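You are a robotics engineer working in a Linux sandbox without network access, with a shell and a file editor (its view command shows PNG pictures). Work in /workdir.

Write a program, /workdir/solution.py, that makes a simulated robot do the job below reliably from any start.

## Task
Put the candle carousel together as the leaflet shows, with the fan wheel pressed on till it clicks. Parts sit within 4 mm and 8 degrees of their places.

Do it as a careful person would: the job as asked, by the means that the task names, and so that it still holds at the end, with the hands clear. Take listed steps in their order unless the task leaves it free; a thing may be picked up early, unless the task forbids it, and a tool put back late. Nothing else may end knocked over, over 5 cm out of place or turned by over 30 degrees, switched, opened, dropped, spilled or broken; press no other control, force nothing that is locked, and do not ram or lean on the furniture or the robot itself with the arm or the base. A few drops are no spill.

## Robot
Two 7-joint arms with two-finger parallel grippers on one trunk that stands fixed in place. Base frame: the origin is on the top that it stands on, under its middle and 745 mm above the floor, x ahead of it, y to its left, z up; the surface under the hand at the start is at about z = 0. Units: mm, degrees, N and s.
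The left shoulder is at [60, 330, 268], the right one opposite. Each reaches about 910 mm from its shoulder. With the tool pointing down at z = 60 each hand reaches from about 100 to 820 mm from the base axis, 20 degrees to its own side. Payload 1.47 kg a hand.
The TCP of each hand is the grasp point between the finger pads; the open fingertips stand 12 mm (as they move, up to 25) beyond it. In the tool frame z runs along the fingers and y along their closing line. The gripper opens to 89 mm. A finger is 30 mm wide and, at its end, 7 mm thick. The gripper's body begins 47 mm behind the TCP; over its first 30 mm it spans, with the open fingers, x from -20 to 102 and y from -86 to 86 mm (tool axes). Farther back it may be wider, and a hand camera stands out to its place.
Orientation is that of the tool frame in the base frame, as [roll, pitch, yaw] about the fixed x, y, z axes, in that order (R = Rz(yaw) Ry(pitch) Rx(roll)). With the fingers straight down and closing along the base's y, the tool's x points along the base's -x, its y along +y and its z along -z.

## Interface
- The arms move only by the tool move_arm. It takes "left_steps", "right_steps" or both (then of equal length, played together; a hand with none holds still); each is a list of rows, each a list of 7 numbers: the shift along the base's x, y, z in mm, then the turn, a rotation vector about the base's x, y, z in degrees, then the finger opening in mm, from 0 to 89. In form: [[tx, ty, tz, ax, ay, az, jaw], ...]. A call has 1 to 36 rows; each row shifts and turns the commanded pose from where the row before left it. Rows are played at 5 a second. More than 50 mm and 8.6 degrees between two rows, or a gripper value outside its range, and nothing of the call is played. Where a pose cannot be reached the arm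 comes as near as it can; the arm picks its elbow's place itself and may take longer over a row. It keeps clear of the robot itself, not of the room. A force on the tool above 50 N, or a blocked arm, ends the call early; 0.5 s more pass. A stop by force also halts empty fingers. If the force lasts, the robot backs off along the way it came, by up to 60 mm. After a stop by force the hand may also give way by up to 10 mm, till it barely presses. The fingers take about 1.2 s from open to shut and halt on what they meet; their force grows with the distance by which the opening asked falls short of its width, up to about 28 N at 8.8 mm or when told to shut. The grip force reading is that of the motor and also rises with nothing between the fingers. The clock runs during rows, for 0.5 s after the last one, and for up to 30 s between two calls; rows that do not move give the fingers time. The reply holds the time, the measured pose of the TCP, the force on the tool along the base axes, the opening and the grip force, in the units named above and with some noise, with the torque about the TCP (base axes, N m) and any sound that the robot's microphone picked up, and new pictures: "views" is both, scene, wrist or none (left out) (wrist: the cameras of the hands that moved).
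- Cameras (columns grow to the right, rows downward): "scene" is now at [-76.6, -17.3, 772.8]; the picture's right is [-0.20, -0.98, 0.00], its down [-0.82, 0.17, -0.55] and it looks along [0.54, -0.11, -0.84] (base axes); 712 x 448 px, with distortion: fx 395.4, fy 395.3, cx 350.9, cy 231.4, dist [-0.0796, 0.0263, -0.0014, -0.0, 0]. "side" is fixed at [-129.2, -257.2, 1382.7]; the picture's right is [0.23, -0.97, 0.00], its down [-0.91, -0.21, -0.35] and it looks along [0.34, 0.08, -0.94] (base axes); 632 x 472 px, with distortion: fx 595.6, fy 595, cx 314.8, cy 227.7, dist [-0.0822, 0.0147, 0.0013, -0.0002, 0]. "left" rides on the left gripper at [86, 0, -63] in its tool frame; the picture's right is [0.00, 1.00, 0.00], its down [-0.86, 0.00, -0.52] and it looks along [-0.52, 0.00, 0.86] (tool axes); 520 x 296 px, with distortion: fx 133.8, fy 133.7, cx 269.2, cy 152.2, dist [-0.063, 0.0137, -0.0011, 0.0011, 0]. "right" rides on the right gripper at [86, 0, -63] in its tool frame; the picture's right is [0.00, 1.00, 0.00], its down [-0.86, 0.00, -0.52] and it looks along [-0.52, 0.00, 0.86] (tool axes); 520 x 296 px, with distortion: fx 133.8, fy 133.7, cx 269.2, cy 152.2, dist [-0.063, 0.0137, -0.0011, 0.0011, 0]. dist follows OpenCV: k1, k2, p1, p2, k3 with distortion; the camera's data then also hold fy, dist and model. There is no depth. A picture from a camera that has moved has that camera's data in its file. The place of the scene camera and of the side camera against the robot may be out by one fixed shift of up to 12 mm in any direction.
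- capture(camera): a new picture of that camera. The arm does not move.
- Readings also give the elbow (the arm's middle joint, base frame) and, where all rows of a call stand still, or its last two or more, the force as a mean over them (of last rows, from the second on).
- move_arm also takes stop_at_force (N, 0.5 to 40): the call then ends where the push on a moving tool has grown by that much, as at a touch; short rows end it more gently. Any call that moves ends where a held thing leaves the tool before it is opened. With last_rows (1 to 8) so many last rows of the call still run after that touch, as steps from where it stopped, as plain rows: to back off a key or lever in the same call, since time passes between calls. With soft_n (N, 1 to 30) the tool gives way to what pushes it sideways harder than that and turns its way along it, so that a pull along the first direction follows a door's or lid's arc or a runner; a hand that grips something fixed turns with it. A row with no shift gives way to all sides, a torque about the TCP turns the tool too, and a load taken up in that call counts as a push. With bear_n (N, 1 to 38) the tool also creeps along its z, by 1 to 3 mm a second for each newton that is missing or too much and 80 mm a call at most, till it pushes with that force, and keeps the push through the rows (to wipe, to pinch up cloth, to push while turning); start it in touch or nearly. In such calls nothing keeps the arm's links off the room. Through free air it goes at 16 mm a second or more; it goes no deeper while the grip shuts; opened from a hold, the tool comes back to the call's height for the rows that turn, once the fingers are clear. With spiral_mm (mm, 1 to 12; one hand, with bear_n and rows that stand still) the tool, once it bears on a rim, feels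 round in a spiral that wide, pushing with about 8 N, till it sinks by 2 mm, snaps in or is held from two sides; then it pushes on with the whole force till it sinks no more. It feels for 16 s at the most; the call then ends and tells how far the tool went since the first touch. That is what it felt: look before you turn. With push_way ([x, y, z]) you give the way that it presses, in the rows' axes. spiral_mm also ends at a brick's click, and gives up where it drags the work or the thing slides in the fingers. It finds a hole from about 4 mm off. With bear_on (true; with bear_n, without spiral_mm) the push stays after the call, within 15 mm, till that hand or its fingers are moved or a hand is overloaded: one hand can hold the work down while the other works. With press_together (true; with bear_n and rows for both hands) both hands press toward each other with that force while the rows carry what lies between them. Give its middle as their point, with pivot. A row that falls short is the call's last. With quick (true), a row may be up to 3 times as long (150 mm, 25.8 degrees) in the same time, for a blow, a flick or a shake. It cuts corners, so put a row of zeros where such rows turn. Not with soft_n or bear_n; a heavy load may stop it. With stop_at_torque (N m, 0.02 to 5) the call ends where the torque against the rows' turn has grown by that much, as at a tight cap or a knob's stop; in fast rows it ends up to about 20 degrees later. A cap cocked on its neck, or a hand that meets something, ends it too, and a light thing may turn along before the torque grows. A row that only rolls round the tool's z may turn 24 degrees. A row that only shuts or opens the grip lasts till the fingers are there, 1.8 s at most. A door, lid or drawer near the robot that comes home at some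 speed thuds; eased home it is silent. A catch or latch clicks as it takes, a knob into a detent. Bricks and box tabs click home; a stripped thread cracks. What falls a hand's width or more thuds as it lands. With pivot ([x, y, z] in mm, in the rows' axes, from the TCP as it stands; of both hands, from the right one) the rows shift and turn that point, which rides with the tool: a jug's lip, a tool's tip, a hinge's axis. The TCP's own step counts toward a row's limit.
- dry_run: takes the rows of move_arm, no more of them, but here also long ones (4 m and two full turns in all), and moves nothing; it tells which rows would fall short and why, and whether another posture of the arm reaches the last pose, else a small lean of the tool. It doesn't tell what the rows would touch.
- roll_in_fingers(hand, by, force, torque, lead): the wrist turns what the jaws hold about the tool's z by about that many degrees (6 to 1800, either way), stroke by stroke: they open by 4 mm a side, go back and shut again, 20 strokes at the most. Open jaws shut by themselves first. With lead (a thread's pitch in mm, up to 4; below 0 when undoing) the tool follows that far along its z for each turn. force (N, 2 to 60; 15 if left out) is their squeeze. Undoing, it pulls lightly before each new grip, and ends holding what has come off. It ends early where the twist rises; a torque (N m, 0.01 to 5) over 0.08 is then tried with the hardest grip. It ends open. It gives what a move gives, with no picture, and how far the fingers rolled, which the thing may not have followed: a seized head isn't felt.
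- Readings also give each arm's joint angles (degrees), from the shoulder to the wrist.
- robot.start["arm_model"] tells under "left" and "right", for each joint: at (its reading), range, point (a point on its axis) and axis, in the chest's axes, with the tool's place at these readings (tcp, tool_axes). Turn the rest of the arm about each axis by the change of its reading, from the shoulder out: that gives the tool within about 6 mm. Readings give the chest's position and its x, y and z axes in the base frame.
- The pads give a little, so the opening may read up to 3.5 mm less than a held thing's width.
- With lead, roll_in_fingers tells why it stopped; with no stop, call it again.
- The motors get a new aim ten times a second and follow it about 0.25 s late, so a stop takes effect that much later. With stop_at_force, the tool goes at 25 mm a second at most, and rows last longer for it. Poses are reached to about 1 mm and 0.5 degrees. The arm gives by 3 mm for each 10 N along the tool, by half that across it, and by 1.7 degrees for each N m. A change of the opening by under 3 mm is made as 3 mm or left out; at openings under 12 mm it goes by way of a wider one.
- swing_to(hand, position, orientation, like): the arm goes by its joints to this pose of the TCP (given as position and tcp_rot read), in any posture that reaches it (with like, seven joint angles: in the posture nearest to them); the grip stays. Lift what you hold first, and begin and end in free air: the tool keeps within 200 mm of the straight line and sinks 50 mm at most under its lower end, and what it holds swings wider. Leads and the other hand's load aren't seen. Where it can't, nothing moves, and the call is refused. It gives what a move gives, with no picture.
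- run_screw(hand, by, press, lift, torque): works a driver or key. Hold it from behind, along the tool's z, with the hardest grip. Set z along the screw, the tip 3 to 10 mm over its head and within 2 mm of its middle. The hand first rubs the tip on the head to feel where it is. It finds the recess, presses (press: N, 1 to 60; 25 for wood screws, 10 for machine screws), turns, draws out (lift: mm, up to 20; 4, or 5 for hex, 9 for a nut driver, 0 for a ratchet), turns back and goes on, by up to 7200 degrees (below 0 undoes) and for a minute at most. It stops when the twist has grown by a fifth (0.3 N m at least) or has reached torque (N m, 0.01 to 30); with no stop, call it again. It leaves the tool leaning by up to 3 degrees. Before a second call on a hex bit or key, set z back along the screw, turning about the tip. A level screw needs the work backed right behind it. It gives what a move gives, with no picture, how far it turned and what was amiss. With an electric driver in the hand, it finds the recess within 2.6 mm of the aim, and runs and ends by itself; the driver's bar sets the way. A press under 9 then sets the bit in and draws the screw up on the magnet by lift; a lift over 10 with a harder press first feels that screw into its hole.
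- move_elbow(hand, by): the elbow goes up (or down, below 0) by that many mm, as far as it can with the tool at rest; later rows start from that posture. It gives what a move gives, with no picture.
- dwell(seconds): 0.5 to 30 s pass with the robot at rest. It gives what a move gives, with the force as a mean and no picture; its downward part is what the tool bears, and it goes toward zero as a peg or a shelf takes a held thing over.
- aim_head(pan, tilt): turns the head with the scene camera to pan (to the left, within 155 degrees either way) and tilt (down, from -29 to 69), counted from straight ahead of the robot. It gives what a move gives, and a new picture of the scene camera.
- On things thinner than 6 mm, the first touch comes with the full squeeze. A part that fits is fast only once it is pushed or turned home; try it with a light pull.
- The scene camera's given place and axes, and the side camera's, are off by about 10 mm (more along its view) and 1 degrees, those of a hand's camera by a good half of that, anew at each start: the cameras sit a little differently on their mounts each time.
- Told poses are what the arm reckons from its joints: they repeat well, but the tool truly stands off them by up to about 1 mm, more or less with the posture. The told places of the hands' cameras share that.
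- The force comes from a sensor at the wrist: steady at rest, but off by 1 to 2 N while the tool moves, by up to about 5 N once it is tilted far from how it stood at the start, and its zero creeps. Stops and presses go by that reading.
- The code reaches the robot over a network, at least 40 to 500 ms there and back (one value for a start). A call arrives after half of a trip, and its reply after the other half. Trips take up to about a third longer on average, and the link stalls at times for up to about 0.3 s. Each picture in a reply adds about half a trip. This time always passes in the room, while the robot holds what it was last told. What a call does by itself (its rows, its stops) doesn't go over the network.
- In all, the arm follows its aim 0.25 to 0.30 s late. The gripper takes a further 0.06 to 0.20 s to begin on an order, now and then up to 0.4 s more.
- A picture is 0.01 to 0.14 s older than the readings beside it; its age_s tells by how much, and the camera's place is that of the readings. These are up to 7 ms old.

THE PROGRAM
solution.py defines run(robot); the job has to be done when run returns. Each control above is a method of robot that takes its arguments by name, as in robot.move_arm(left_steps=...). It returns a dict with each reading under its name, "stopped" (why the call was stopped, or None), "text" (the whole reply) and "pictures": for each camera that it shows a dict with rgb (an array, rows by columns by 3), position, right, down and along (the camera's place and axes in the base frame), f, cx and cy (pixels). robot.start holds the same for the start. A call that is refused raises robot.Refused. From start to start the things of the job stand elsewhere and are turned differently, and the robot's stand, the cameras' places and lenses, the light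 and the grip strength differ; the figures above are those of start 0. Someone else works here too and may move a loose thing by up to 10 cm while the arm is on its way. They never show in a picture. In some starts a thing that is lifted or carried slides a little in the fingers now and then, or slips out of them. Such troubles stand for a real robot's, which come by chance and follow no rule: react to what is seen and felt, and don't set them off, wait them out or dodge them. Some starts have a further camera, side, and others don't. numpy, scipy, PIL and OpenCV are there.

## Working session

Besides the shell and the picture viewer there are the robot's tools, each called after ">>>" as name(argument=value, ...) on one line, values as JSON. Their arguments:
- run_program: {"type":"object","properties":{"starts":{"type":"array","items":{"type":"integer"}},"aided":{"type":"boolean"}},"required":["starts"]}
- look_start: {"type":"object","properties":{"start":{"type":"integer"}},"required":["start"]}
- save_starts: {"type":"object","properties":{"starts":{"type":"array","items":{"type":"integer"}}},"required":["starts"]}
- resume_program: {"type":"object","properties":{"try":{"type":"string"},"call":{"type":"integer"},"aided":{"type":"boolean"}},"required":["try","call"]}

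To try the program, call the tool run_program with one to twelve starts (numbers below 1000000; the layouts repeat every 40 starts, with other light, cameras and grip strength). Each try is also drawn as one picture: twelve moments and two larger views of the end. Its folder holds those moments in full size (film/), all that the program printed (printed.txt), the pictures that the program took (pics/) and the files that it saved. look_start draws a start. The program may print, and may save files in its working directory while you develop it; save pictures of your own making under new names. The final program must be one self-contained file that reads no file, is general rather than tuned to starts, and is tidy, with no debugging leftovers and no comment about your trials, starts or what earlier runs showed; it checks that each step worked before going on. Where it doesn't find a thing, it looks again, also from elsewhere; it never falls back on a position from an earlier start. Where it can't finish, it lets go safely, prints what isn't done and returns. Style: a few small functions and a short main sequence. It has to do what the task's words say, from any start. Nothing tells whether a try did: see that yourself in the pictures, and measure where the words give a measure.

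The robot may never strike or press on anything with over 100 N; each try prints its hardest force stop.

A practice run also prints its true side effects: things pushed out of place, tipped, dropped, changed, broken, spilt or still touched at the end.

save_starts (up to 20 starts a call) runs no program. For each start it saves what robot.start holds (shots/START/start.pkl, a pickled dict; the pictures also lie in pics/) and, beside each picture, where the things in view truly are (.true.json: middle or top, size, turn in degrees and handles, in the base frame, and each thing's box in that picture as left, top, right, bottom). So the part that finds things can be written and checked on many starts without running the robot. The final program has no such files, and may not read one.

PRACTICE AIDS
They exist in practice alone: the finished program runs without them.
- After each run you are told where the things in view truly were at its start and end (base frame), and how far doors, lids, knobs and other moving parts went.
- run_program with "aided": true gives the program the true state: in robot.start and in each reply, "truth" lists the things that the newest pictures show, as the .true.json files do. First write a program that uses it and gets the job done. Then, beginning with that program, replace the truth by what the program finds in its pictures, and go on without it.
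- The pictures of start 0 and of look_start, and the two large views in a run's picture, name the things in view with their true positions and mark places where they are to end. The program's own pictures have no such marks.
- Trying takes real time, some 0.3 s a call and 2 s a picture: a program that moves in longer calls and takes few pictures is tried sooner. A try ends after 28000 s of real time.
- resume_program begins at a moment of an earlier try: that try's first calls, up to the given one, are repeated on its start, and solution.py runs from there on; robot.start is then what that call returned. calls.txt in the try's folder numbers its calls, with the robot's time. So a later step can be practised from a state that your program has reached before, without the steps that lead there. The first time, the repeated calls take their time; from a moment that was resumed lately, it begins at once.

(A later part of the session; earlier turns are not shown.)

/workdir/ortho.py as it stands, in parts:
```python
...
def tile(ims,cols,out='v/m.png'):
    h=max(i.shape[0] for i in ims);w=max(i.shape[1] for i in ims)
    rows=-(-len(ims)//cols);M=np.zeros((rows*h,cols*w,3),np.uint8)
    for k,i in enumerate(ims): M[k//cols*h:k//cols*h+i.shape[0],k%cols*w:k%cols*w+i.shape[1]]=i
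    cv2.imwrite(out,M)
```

View /workdir/v/m.png

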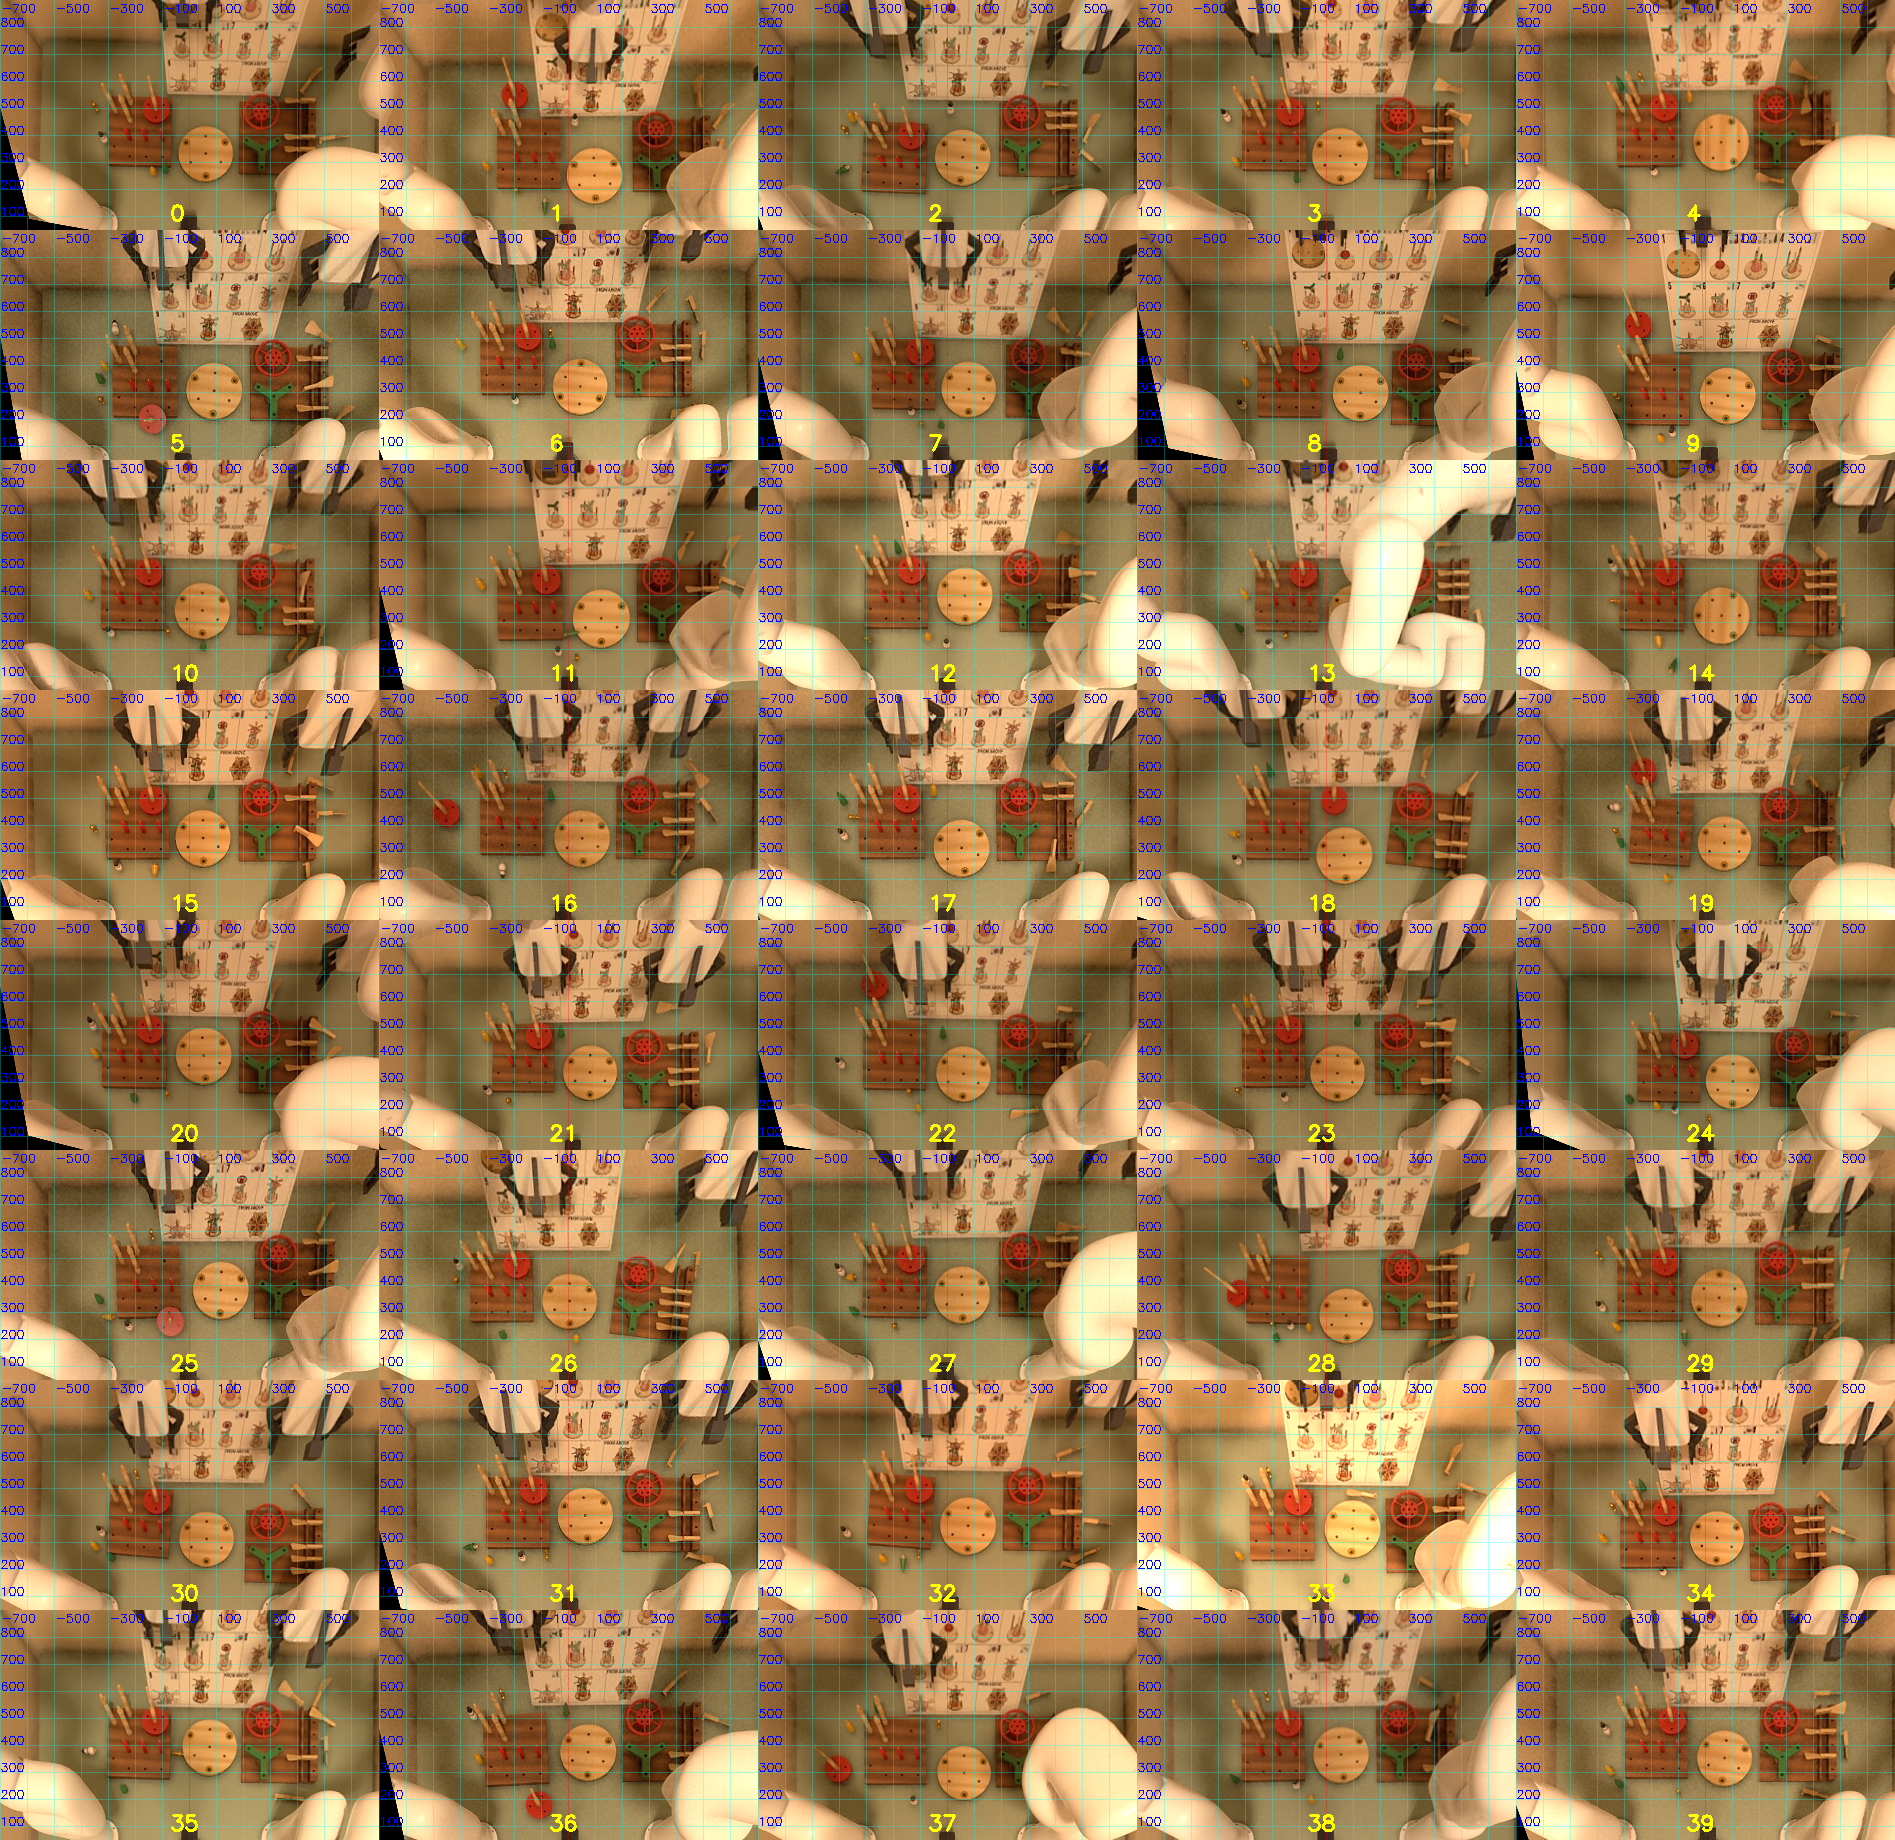

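```bash
cd /workdir
python - <<'E'
import pickle,numpy as np
np.set_printoptions(suppress=True,precision=2,linewidth=150)
s=pickle.load(open('shots/1/start.pkl','rb'))
print(s.keys())
for side in('left','right'):
    for k,v in s['arm_model'][side].items(): print(side,k,np.array(v).round(2).tolist() if not isinstance(v,str) else v)
print({k:(v if k!='rgb' else v.shape) for k,v in s['pictures']['left'].items()})
for i in range(40):
    s=pickle.load(open(f'shots/{i}/start.pkl','rb')); print(i,s['left_position'],s['right_position'],s['left_tcp_rot'][2],s['right_tcp_rot'][2], round(s['pictures']['left']['f']),round(s['pictures']['right']['f']),s['pictures']['left']['rgb'].shape[:2],s['pictures']['left']['rgb'].mean().round(),s['pictures']['right']['rgb'].mean().round()) if i%3==0 else 0
E
```

```text
dict_keys(['stopped', 'text', 'clock', 'left_position', 'left_tcp_rot', 'left_wrist_force', 'left_moment', 'left_gripper_width', 'left_gripper_force', 'left_joint angles', 'left_elbow', 'right_position', 'right_tcp_rot', 'right_wrist_force', 'right_moment', 'right_gripper_width', 'right_gripper_force', 'right_joint angles', 'right_elbow', 'chest position', 'chest axes', 'head pan, tilt', 'pictures', 'arm_model'])
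left at [32.38, 17.35, 13.52, 96.86, -4.37, 66.32, -132.94]
left range [[-175.0, 175.0], [-116.0, 118.0], [-175.0, 175.0], [-3.0, 181.0], [-175.0, 175.0], [-95.0, 178.0], [-175.0, 175.0]]
left point [[60.0, 330.0, 0.0], [60.0, 330.0, 0.0], [133.8, 283.2, 279.7], [168.4, 246.7, 264.5], [407.4, -1.6, 197.6], [407.4, -1.6, 197.6], [459.2, -57.2, 100.6]]
left axis [[0.0, 0.0, -1.0], [0.54, 0.84, 0.0], [-0.25, 0.16, -0.95], [0.71, 0.7, -0.07], [-0.62, 0.67, 0.4], [0.73, 0.68, 0.0], [0.0, -0.0, 1.0]]Traceback (most recent call last):
  File "<stdin>", line 6, in <module>
numpy._core._exceptions._UFuncOutputCastingError: Cannot cast ufunc 'multiply' output from dtype('float64') to dtype('bool') with casting rule 'same_kind'
```

```bash
cd /workdir && python - <<'E'
import pickle,numpy as np
np.set_printoptions(suppress=True,precision=2,linewidth=150)
s=pickle.load(open('shots/1/start.pkl','rb'))
for side in('left','right'):
    print(side,{k:v for k,v in s['arm_model'][side].items() if k not in('range','point','axis') or side=='right'})
print({k:(v if k!='rgb' else v.shape) for k,v in s['pictures']['left'].items()})
for i in range(0,40,4):
    s=pickle.load(open(f'shots/{i}/start.pkl','rb')); print(i,s['left_position'],s['right_position'],s['left_tcp_rot'][2],s['right_tcp_rot'][2], round(s['pictures']['left']['f']),round(s['pictures']['right']['f']),s['pictures']['left']['rgb'].shape[:2],s['pictures']['left']['rgb'].mean().round(),s['pictures']['right']['rgb'].mean().round(),s['chest position'])
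E
```

```text
left {'at': [32.38, 17.35, 13.52, 96.86, -4.37, 66.32, -132.94], 'slides': [False, False, False, False, False, False, False], 'tcp': [459.2, -57.2, -49.2], 'tool_axes': [[-1.0, 0.0002, 0.0001], [0.0002, 1.0, 0.0002], [-0.0001, 0.0002, -1.0]]}
right {'at': [-63.22, -22.81, 30.65, 127.09, 11.91, 73.21, 141.96], 'range': [[-175.0, 175.0], [-116.0, 118.0], [-175.0, 175.0], [-3.0, 181.0], [-175.0, 175.0], [-95.0, 178.0], [-175.0, 175.0]], 'point': [[60.0, -330.0, 0.0], [60.0, -330.0, 0.0], [8.8, -228.6, 270.1], [51.5, -253.7, 287.6], [336.7, -456.8, 260.9], [336.7, -456.8, 260.9], [396.4, -503.6, 163.9]], 'axis': [[0.0, 0.0, 1.0], [0.8927, 0.4506, 0.0], [-0.1747, 0.3461, 0.9218], [0.5563, 0.8071, -0.1976], [0.7534, -0.5902, -0.2898], [0.6167, 0.7872, -0.0002], [-0.0008, 0.0004, -1.0]], 'slides': [False, False, False, False, False, False, False], 'tcp': [396.3, -503.6, 14.1], 'tool_axes': [[-1.0, 0.0005, 0.0008], [0.0005, 1.0, 0.0004], [-0.0008, 0.0004, -1.0]]}
{'position': array([374.6, -58. , 283.1]), 'right': array([0., 1., 0.]), 'down': array([ 0.86, -0.  ,  0.52]), 'along': array([ 0.52,  0.  , -0.86]), 'f': 133.8, 'cx': 269.2, 'cy': 152.2, 'fy': 133.7, 'dist': array([-0.06,  0.01, -0.  ,  0.  ,  0.  ]), 'model': 'radial', 'age_s': 0.111, 'rgb': (296, 520, 3)}
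0 [462.5, 12.6, 317.1] [383.7, -402.4, 289.1] -180.0 180.0 134 134 (296, 520) 73.0 80.0 [0.1, -0.1, 267.9]
4 [462.7, 7.9, 345.5] [399.4, -393.5, 318.0] -180.0 -179.9 134 134 (296, 520) 78.0 75.0 [0.0, -0.0, 267.9]
8 [522.7, 19.4, 289.3] [454.6, -451.6, 241.2] 179.7 179.9 134 134 (296, 520) 78.0 86.0 [-0.1, 0.2, 268.0]
12 [503.7, 37.2, 263.0] [469.6, -388.4, 281.6] 180.0 179.9 134 134 (296, 520) 89.0 82.0 [0.0, -0.0, 268.0]
16 [389.5, 43.8, 289.0] [401.3, -230.4, 288.4] 180.0 179.9 134 134 (296, 520) 88.0 83.0 [0.0, 0.0, 268.1]
20 [387.3, 56.8, 342.6] [409.5, -371.8, 275.5] 180.0 180.0 134 134 (296, 520) 57.0 68.0 [-0.1, -0.1, 267.9]
24 [390.0, -35.7, 283.2] [363.1, -498.3, 348.5] 180.0 -180.0 134 134 (296, 520) 79.0 72.0 [-0.0, -0.1, 268.2]
28 [387.3, 58.0, 309.0] [385.4, -342.3, 282.6] 179.9 -180.0 134 134 (296, 520) 89.0 85.0 [-0.1, 0.1, 267.9]
32 [459.3, 54.1, 252.8] [488.0, -339.7, 245.2] 179.9 -180.0 134 134 (296, 520) 86.0 78.0 [0.1, 0.0, 268.2]
36 [489.2, 119.6, 264.2] [412.0, -369.4, 321.7] -180.0 -179.9 134 134 (296, 520) 77.0 77.0 [0.0, -0.0, 268.0]
```

```bash
mkdir -p /workdir/src && cd /workdir && cat > src/p0_geometry.py <<'E'
"""Put the candle carousel together.

Every part has a shape model. The hand cameras find it and fit that shape to their
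pictures; a grasp is chosen that is free both where the part lies and where it goes.
The part is measured again in the fingers, felt into its hole, and checked by eye.
Units are mm, degrees and N. A pose is a 4 x 4 matrix in the robot's base frame.
"""
import itertools

import cv2
import numpy as np
from scipy import ndimage
from scipy.spatial.transform import Rotation

UP = np.array([0., 0., 1.])


class Trouble(Exception):
    """A step did not work; its part has to be looked for and tried again."""


# ---------------------------------------------------------------- geometry

def pose(position=(0, 0, 0), rotvec=(0, 0, 0)):
    """One pose, or a stack of them, from positions and rotation vectors in degrees."""
    position, rotvec = np.broadcast_arrays(np.array(position, float), np.array(rotvec, float))
    result = np.zeros(position.shape[:-1] + (4, 4))
    turns = Rotation.from_rotvec(np.radians(rotvec).reshape(-1, 3)).as_matrix()
    result[..., :3, :3] = turns.reshape(position.shape + (3,))
    result[..., :3, 3] = position
    result[..., 3, 3] = 1
    return result


def turn(axis, degrees):
    return pose(rotvec=np.multiply.outer(degrees, np.eye(3)['xyz'.index(axis)]))


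def shifted(poses, offset):
    result = np.array(poses, float)
    result[..., :3, 3] += offset
    return result


def nudged(poses, step):
    """Shift poses by step[:3] and turn them about their own origin by step[3:]."""
    result = pose(rotvec=step[..., 3:]) @ poses
    result[..., :3, 3] = poses[..., :3, 3] + step[..., :3]
    return result


def step_between(start, end):
    """The step that nudges start into end."""
    turns = end[..., :3, :3] @ np.swapaxes(start[..., :3, :3], -1, -2)
    rotvec = Rotation.from_matrix(turns.reshape(-1, 3, 3)).as_rotvec(degrees=True)
    return np.concatenate([end[..., :3, 3] - start[..., :3, 3], rotvec.reshape(turns.shape[:-1])], -1)


def placed(poses, points):
    """Points given in the frame of each pose, in the outer frame."""
    return points @ np.swapaxes(poses[..., :3, :3], -1, -2) + poses[..., None, :3, 3]


def local(poses, points):
    """Points given in the outer frame, in the frame of each pose."""
    return (points - poses[..., None, :3, 3]) @ poses[..., :3, :3]


def length(vectors):
    return np.linalg.norm(vectors, axis=-1)


def unit(vectors):
    return vectors / (length(vectors)[..., None] + 1e-9)


def inverse(poses):
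    return np.linalg.inv(poses)


def pointing_down(yaw, tilt=0):
    """Tool orientation: camera toward yaw, fingers tilted toward the camera's side."""
    return turn('z', yaw) @ turn('x', 180) @ turn('y', tilt)
E
cat > src/p3_arm.py <<'E'


# ---------------------------------------------------------------- arms

class Arm:
    """One arm: its readings, its kinematics and its plain moves."""

    def __init__(self, robot, side):
        self.robot, self.side = robot, side
        self.sign = 1 if side == 'left' else -1
        model = robot.start['arm_model'][side]
        chest = np.eye(4)
        chest[:3] = np.c_[np.transpose(robot.start['chest axes']), robot.start['chest position']]
        self.zero = np.array(model['at'], float)
        self.limits = np.array(model['range'], float).T
        self.pivots = placed(chest, np.array(model['point'], float))
        self.axes = unit(np.array(model['axis'], float) @ chest[:3, :3].T)
        self.flange = np.eye(4)
        self.flange[:3] = np.c_[np.transpose(model['tool_axes']), model['tcp']]
        self.flange = chest @ self.flange
        self.mount_error = np.eye(4)
        self.held = self.hold = None
        self.jaw = 89.
        self.read(robot.start)

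    def read(self, reply):
        self.tool = pose(reply[self.side + '_position'])
        self.tool[:3, :3] = Rotation.from_euler('xyz', reply[self.side + '_tcp_rot'], degrees=True).as_matrix()
        self.force = np.array(reply[self.side + '_wrist_force'], float)
        self.width = reply[self.side + '_gripper_width']
        self.joints = np.array(reply[self.side + '_joint angles'], float)
        if self.held:
            self.held.pose = self.tool @ self.hold
        return reply

    def chain(self, joints):
        """Tool poses, joint places and joint axes for a stack of joint angles."""
        frame, places, axes = np.tile(np.eye(4), (len(joints), 1, 1)), [], []
        for pivot, axis, angle in zip(self.pivots, self.axes, (joints - self.zero).T):
            places.append(placed(frame, pivot[None])[:, 0])
            axes.append(frame[:, :3, :3] @ axis)
            joint = pose(rotvec=np.outer(angle, axis))
            frame = frame @ shifted(joint, pivot - joint[:, :3, :3] @ pivot)
        return frame @ self.flange, np.stack(places, 1), np.stack(axes, 1)

    def follow(self, goals, joints, rounds=25):
        """Joint angles for the goals, from these on, and how strained each posture is."""
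        weights = np.array([1, 1, 1, 5, 5, 5])
        for _ in range(rounds):
            tools, places, axes = self.chain(joints)
            error = step_between(tools, goals) * weights
            levers = np.radians(np.cross(axes, tools[:, None, :3, 3] - places))
            jacobian = np.concatenate([levers, axes], 2) * weights
            easy = np.clip(joints, self.limits[0] + 25, self.limits[1] - 25) * [1, 1, 0, 1, 1, 1, 1]
            pull = jacobian @ error[..., None] + .1 * (easy - joints)[..., None]
            change = np.linalg.solve(jacobian @ np.swapaxes(jacobian, 1, 2) + .2 * np.eye(7), pull)[..., 0]
            change *= 25 / np.maximum(25, abs(change).max(1, keepdims=True))
            joints = np.clip(joints + change, self.limits[0] + 6, self.limits[1] - 6)
        strain = (length((joints - easy) * [1, 1, .4, 1, 1, 1, 1]) + np.maximum(0, 20 - abs(joints[:, 5]))
                  + np.maximum(0, 60 - abs(joints[:, 3] - 85) * 0 - 60) + np.maximum(0, abs(joints[:, 4]) - 80) / 4)
        return joints, np.where(length(error) < 4, strain, np.inf)

    def reach(self, goals):
        """The least strained elbow-up posture for each goal, and its strain."""
        wrists = goals[:, :3, 3] - 150 * goals[:, :3, 2] - self.pivots[0]
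        bearing = np.degrees(np.arctan2(wrists[:, 1], wrists[:, 0]))
        twist = (np.degrees(np.arctan2(goals[:, 0, 1], -goals[:, 1, 1])) - bearing + 180) % 360 - 180
        seeds = np.array([[0, -10, 0, 120, roll, bend, 0] for roll, bend in ((0, 60), (60, 50), (-60, 50), (0, -30))])
        seeds = seeds[:, None] + self.sign * (np.outer(-bearing, np.eye(7)[0]) + np.outer(.9 * twist, np.eye(7)[6]))
        joints, strain = self.follow(np.tile(goals, (4, 1, 1)), seeds.reshape(-1, 7))
        best = strain.reshape(4, -1).argmin(0) * len(goals) + np.arange(len(goals))
        return joints[best], strain[best]

    def play(self, steps, **options):
        rows = [[*map(float, step), float(self.jaw)] for step in steps]
        return self.read(self.robot.move_arm(**{self.side + '_steps': rows}, **options))

    def glide(self, *goals, pace=40, **options):
        """Move along straight lines through the goals."""
        steps = []
        for start, end in zip((self.tool,) + goals, goals):
            step = step_between(start, end)
            count = int(max(length(step[:3]) / pace, length(step[3:]) / 8)) + 1
            steps += [step / count] * count
        for first in range(0, len(steps), 36):
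            reply = self.play(steps[first:first + 36], **options)
            if reply['stopped']:
                break
        return reply

    def swing(self, goal, joints):
        angles = Rotation.from_matrix(goal[:3, :3] @ turn('x', .02)[:3, :3]).as_euler('xyz', degrees=True)
        return self.read(self.robot.swing_to(hand=self.side, position=goal[:3, 3].tolist(),
                                             orientation=angles.tolist(), like=joints.tolist()))

    def rest(self, rows=2, **options):
        return self.play(np.zeros((rows, 6)), **options)
E
cat > src/x_collect.py <<'E'


import pickle
def run(robot):
    LOG=[]
    arms=[Arm(robot,s) for s in('left','right')]
    tr={t['name']:t for t in robot.start['truth']}
    b=[t for t in robot.start['truth'] if 'base' in t['name']]
    B=np.array(b[0].get('middle',b[0].get('top')),float) if b else np.array([340.,-50,0]); y0=B[1]+55
    def go(a,p,yaw,tilt=0):
        g=pose(p)@pointing_down(yaw,tilt); q,s=a.reach(g[None]); r=a.swing(g,q[0])
        if r['stopped'] or abs(a.joints-q[0]).max()>8: print(a.side,p,yaw,q[0].round(),s,a.joints,r['stopped'])
    def shot(a,tag):
        r=a.rest(views='wrist'); LOG.append(dict(tag=tag,side=a.side,pic=r['pictures'][a.side],tool=a.tool,width=a.width,truth=r.get('truth')))
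    def park(a): go(a,[280,a.sign*400,400],0)
    for a in arms: a.glide(shifted(a.tool,[-60,0,360-a.tool[2,3]]))
    for a in arms: park(a)
    LOG.append(dict(tag='scene',pic=robot.capture(camera='scene')['pictures']['scene']))
    try:
      for a in arms:
        s=a.sign
        for x,y in ((260,-20),(440,-20),(440,190),(260,190),(260,390),(440,390)):
            go(a,[x,y0+s*(y+86),250],-90*s); shot(a,'survey')
        for yaw in (-100*s,-40*s,50*s):
            go(a,[B[0],B[1],260],yaw)
            a.glide(shifted(a.tool,[0,0,-160])); shot(a,'cal'); a.glide(shifted(a.tool,[0,0,160]))
        go(a,[B[0]-40,B[1]+s*60,260],-50*s,25); a.glide(shifted(a.tool,[0,0,-130])); shot(a,'cal'); a.glide(shifted(a.tool,[0,0,160]))
        park(a)
    finally: pickle.dump(LOG,open('log.pkl','wb'))
E
cat src/p0_geometry.py src/p3_arm.py src/x_collect.py > solution.py
cat > t.py <<'E'
import pickle,time
from solution import *
class R: start=pickle.load(open('shots/1/start.pkl','rb'))
np.set_printoptions(suppress=True,precision=1,linewidth=150)
for side in('left','right'):
    a=Arm(R,side); print(step_between(a.chain(a.joints[None])[0][0],a.tool), pointing_down(0)[:3,:3].round())
    G=np.array([pose([x,a.sign*y,z])@pointing_down(a.sign*yaw,t) for x,y,z,yaw,t in [(280,400,400,0,0),(260,66,250,-90,0),(260,476,250,-90,0),(330,-50,100,50,0),(330,-50,100,110,0),(330,-50,100,-50,45),(330,-50,100,-50,-45),(330,-50,100,40,45),(130,100,30,-70,0),(640,300,30,0,0),(400,-100,450,-50,0)]])
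    t=time.time(); q,s=a.reach(G); print(time.time()-t); print(np.c_[q,s])
import json; print(json.load(open('shots/1/pics/000_scene.true.json')))
E
python t.py | cut -c1-700
```

```text
[ 0.3 -0.1  0.6 -0.1 -0.   0. ] [[ 1.  0.  0.]
 [ 0. -1. -0.]
 [ 0.  0. -1.]]
0.012049198150634766
[[ -17.7  -44.9   -0.   125.2   -0.    99.7  -17.7    0. ]
 [  52.8  -28.1   -0.   139.8    0.    68.3  -37.2    0. ]
 [ -36.2  -47.2   -0.   151.4   -0.    75.8 -126.1    0. ]
 [  54.6    9.9   -0.   127.8    0.    42.3  104.6    0. ]
 [  57.1    9.9   -2.6  127.8    0.8   42.4  163.9   14. ]
 [  59.7   10.9    0.1  159.6   12.   -35.7   -2.8    3.6]
 [  53.2   47.    -0.    72.5    2.4  105.4    3.     0. ]
 [  72.4   22.8    0.   115.3  -44.1   69.8  138.8    0. ]
 [  73.   -17.5    0.   174.9    0.    22.7    3.1   18.9]
 [   2.9   35.9   -0.   101.1   -0.    43.     2.9    0. ]
 [  51.6   26.    -0.    44.2   -0.   109.7    1.7    0. ]]
[-0.2  0.  -0.  -0.  -0.1 -0.1] [[ 1.  0.  0.]
 [ 0. -1. -0.]
 [ 0.  0. -1.]]
0.011717796325683594
[[ -17.5  -44.9   -0.   125.2   -0.    99.7  -17.6    0. ]
 [  52.9  -28.    -0.   139.7    0.    68.3  -37.2    0. ]
 [ -36.   -47.2   -0.   151.4   -0.    75.8 -126.     0. ]
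 [  54.6   10.    -0.   127.7    0.    42.4  104.6    0. ]
 [  57.2   10.    -2.6  127.7    0.8   42.4  163.9   14. ]
 [  59.7   10.9    0.1  159.5   12.   -35.6   -2.8    3.5]
 [  53.3   47.1   -0.    72.3    2.4  105.5    3.     0. ]
 [  72.5   22.9    0.   115.2  -44.1   69.8  138.8    0. ]
 [  73.   -17.4    0.   174.9    0.    22.7    3.    18.9]
 [   3.    36.     0.   101.     0.    43.     3.     0. ]
 [  51.7   26.3    0.    43.9    0.   109.9    1.7    0. ]]
{'time_s': 0.0, 'things': [{'name': 'carousel base', 'centre': [270.0, -97.0, 9.0], 'size': [204.0, 204.0, 19.0], 'yaw': -88.0, 'tilt': 0, 'foot_top_z': [0.0, 19.0], 'box': [329, 240, 404, 311]}, {'name': 'red turntable', 'centre': [558.0, 190.0, 80.0], 'size': [96.0, 96.0, 159.0], 'yaw': -94.0, 'tilt': 0, 'foot_top_z': [0.0, 159.0], 'box': [247, 167, 278, 212]}, {'name': 'wooden fir', 'centre': [156.0, 83.0, 10.0], 'size': [26.0, 26.0, 62.0], 'yaw': 99.0, 'tilt': 98, 'foot_top_z': [-12.0, 33.0], 'box': [296, 311, 308, 335]}, {'name': 'wooden snowman', 'centre': [463.0, -26.0, 28.0], 'size': [25.0, 25.0, 56.0], 'yaw': -64.0, 'tilt': 0, 'foot_top_z': [0.0, 56.0], 'box': [329, 208, 338, 221]},
```

```bash
cd /workdir && sed -i "s/b\[0\].get('middle',b\[0\].get('top'))/b[0]['centre']/" src/x_collect.py && sed -i 's/ + np.maximum(0, 60 - abs(joints\[:, 3\] - 85) \* 0 - 60) + / + /' src/p3_arm.py && cat src/p0_geometry.py src/p3_arm.py src/x_collect.py > solution.py
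```

```text
(no output)
```

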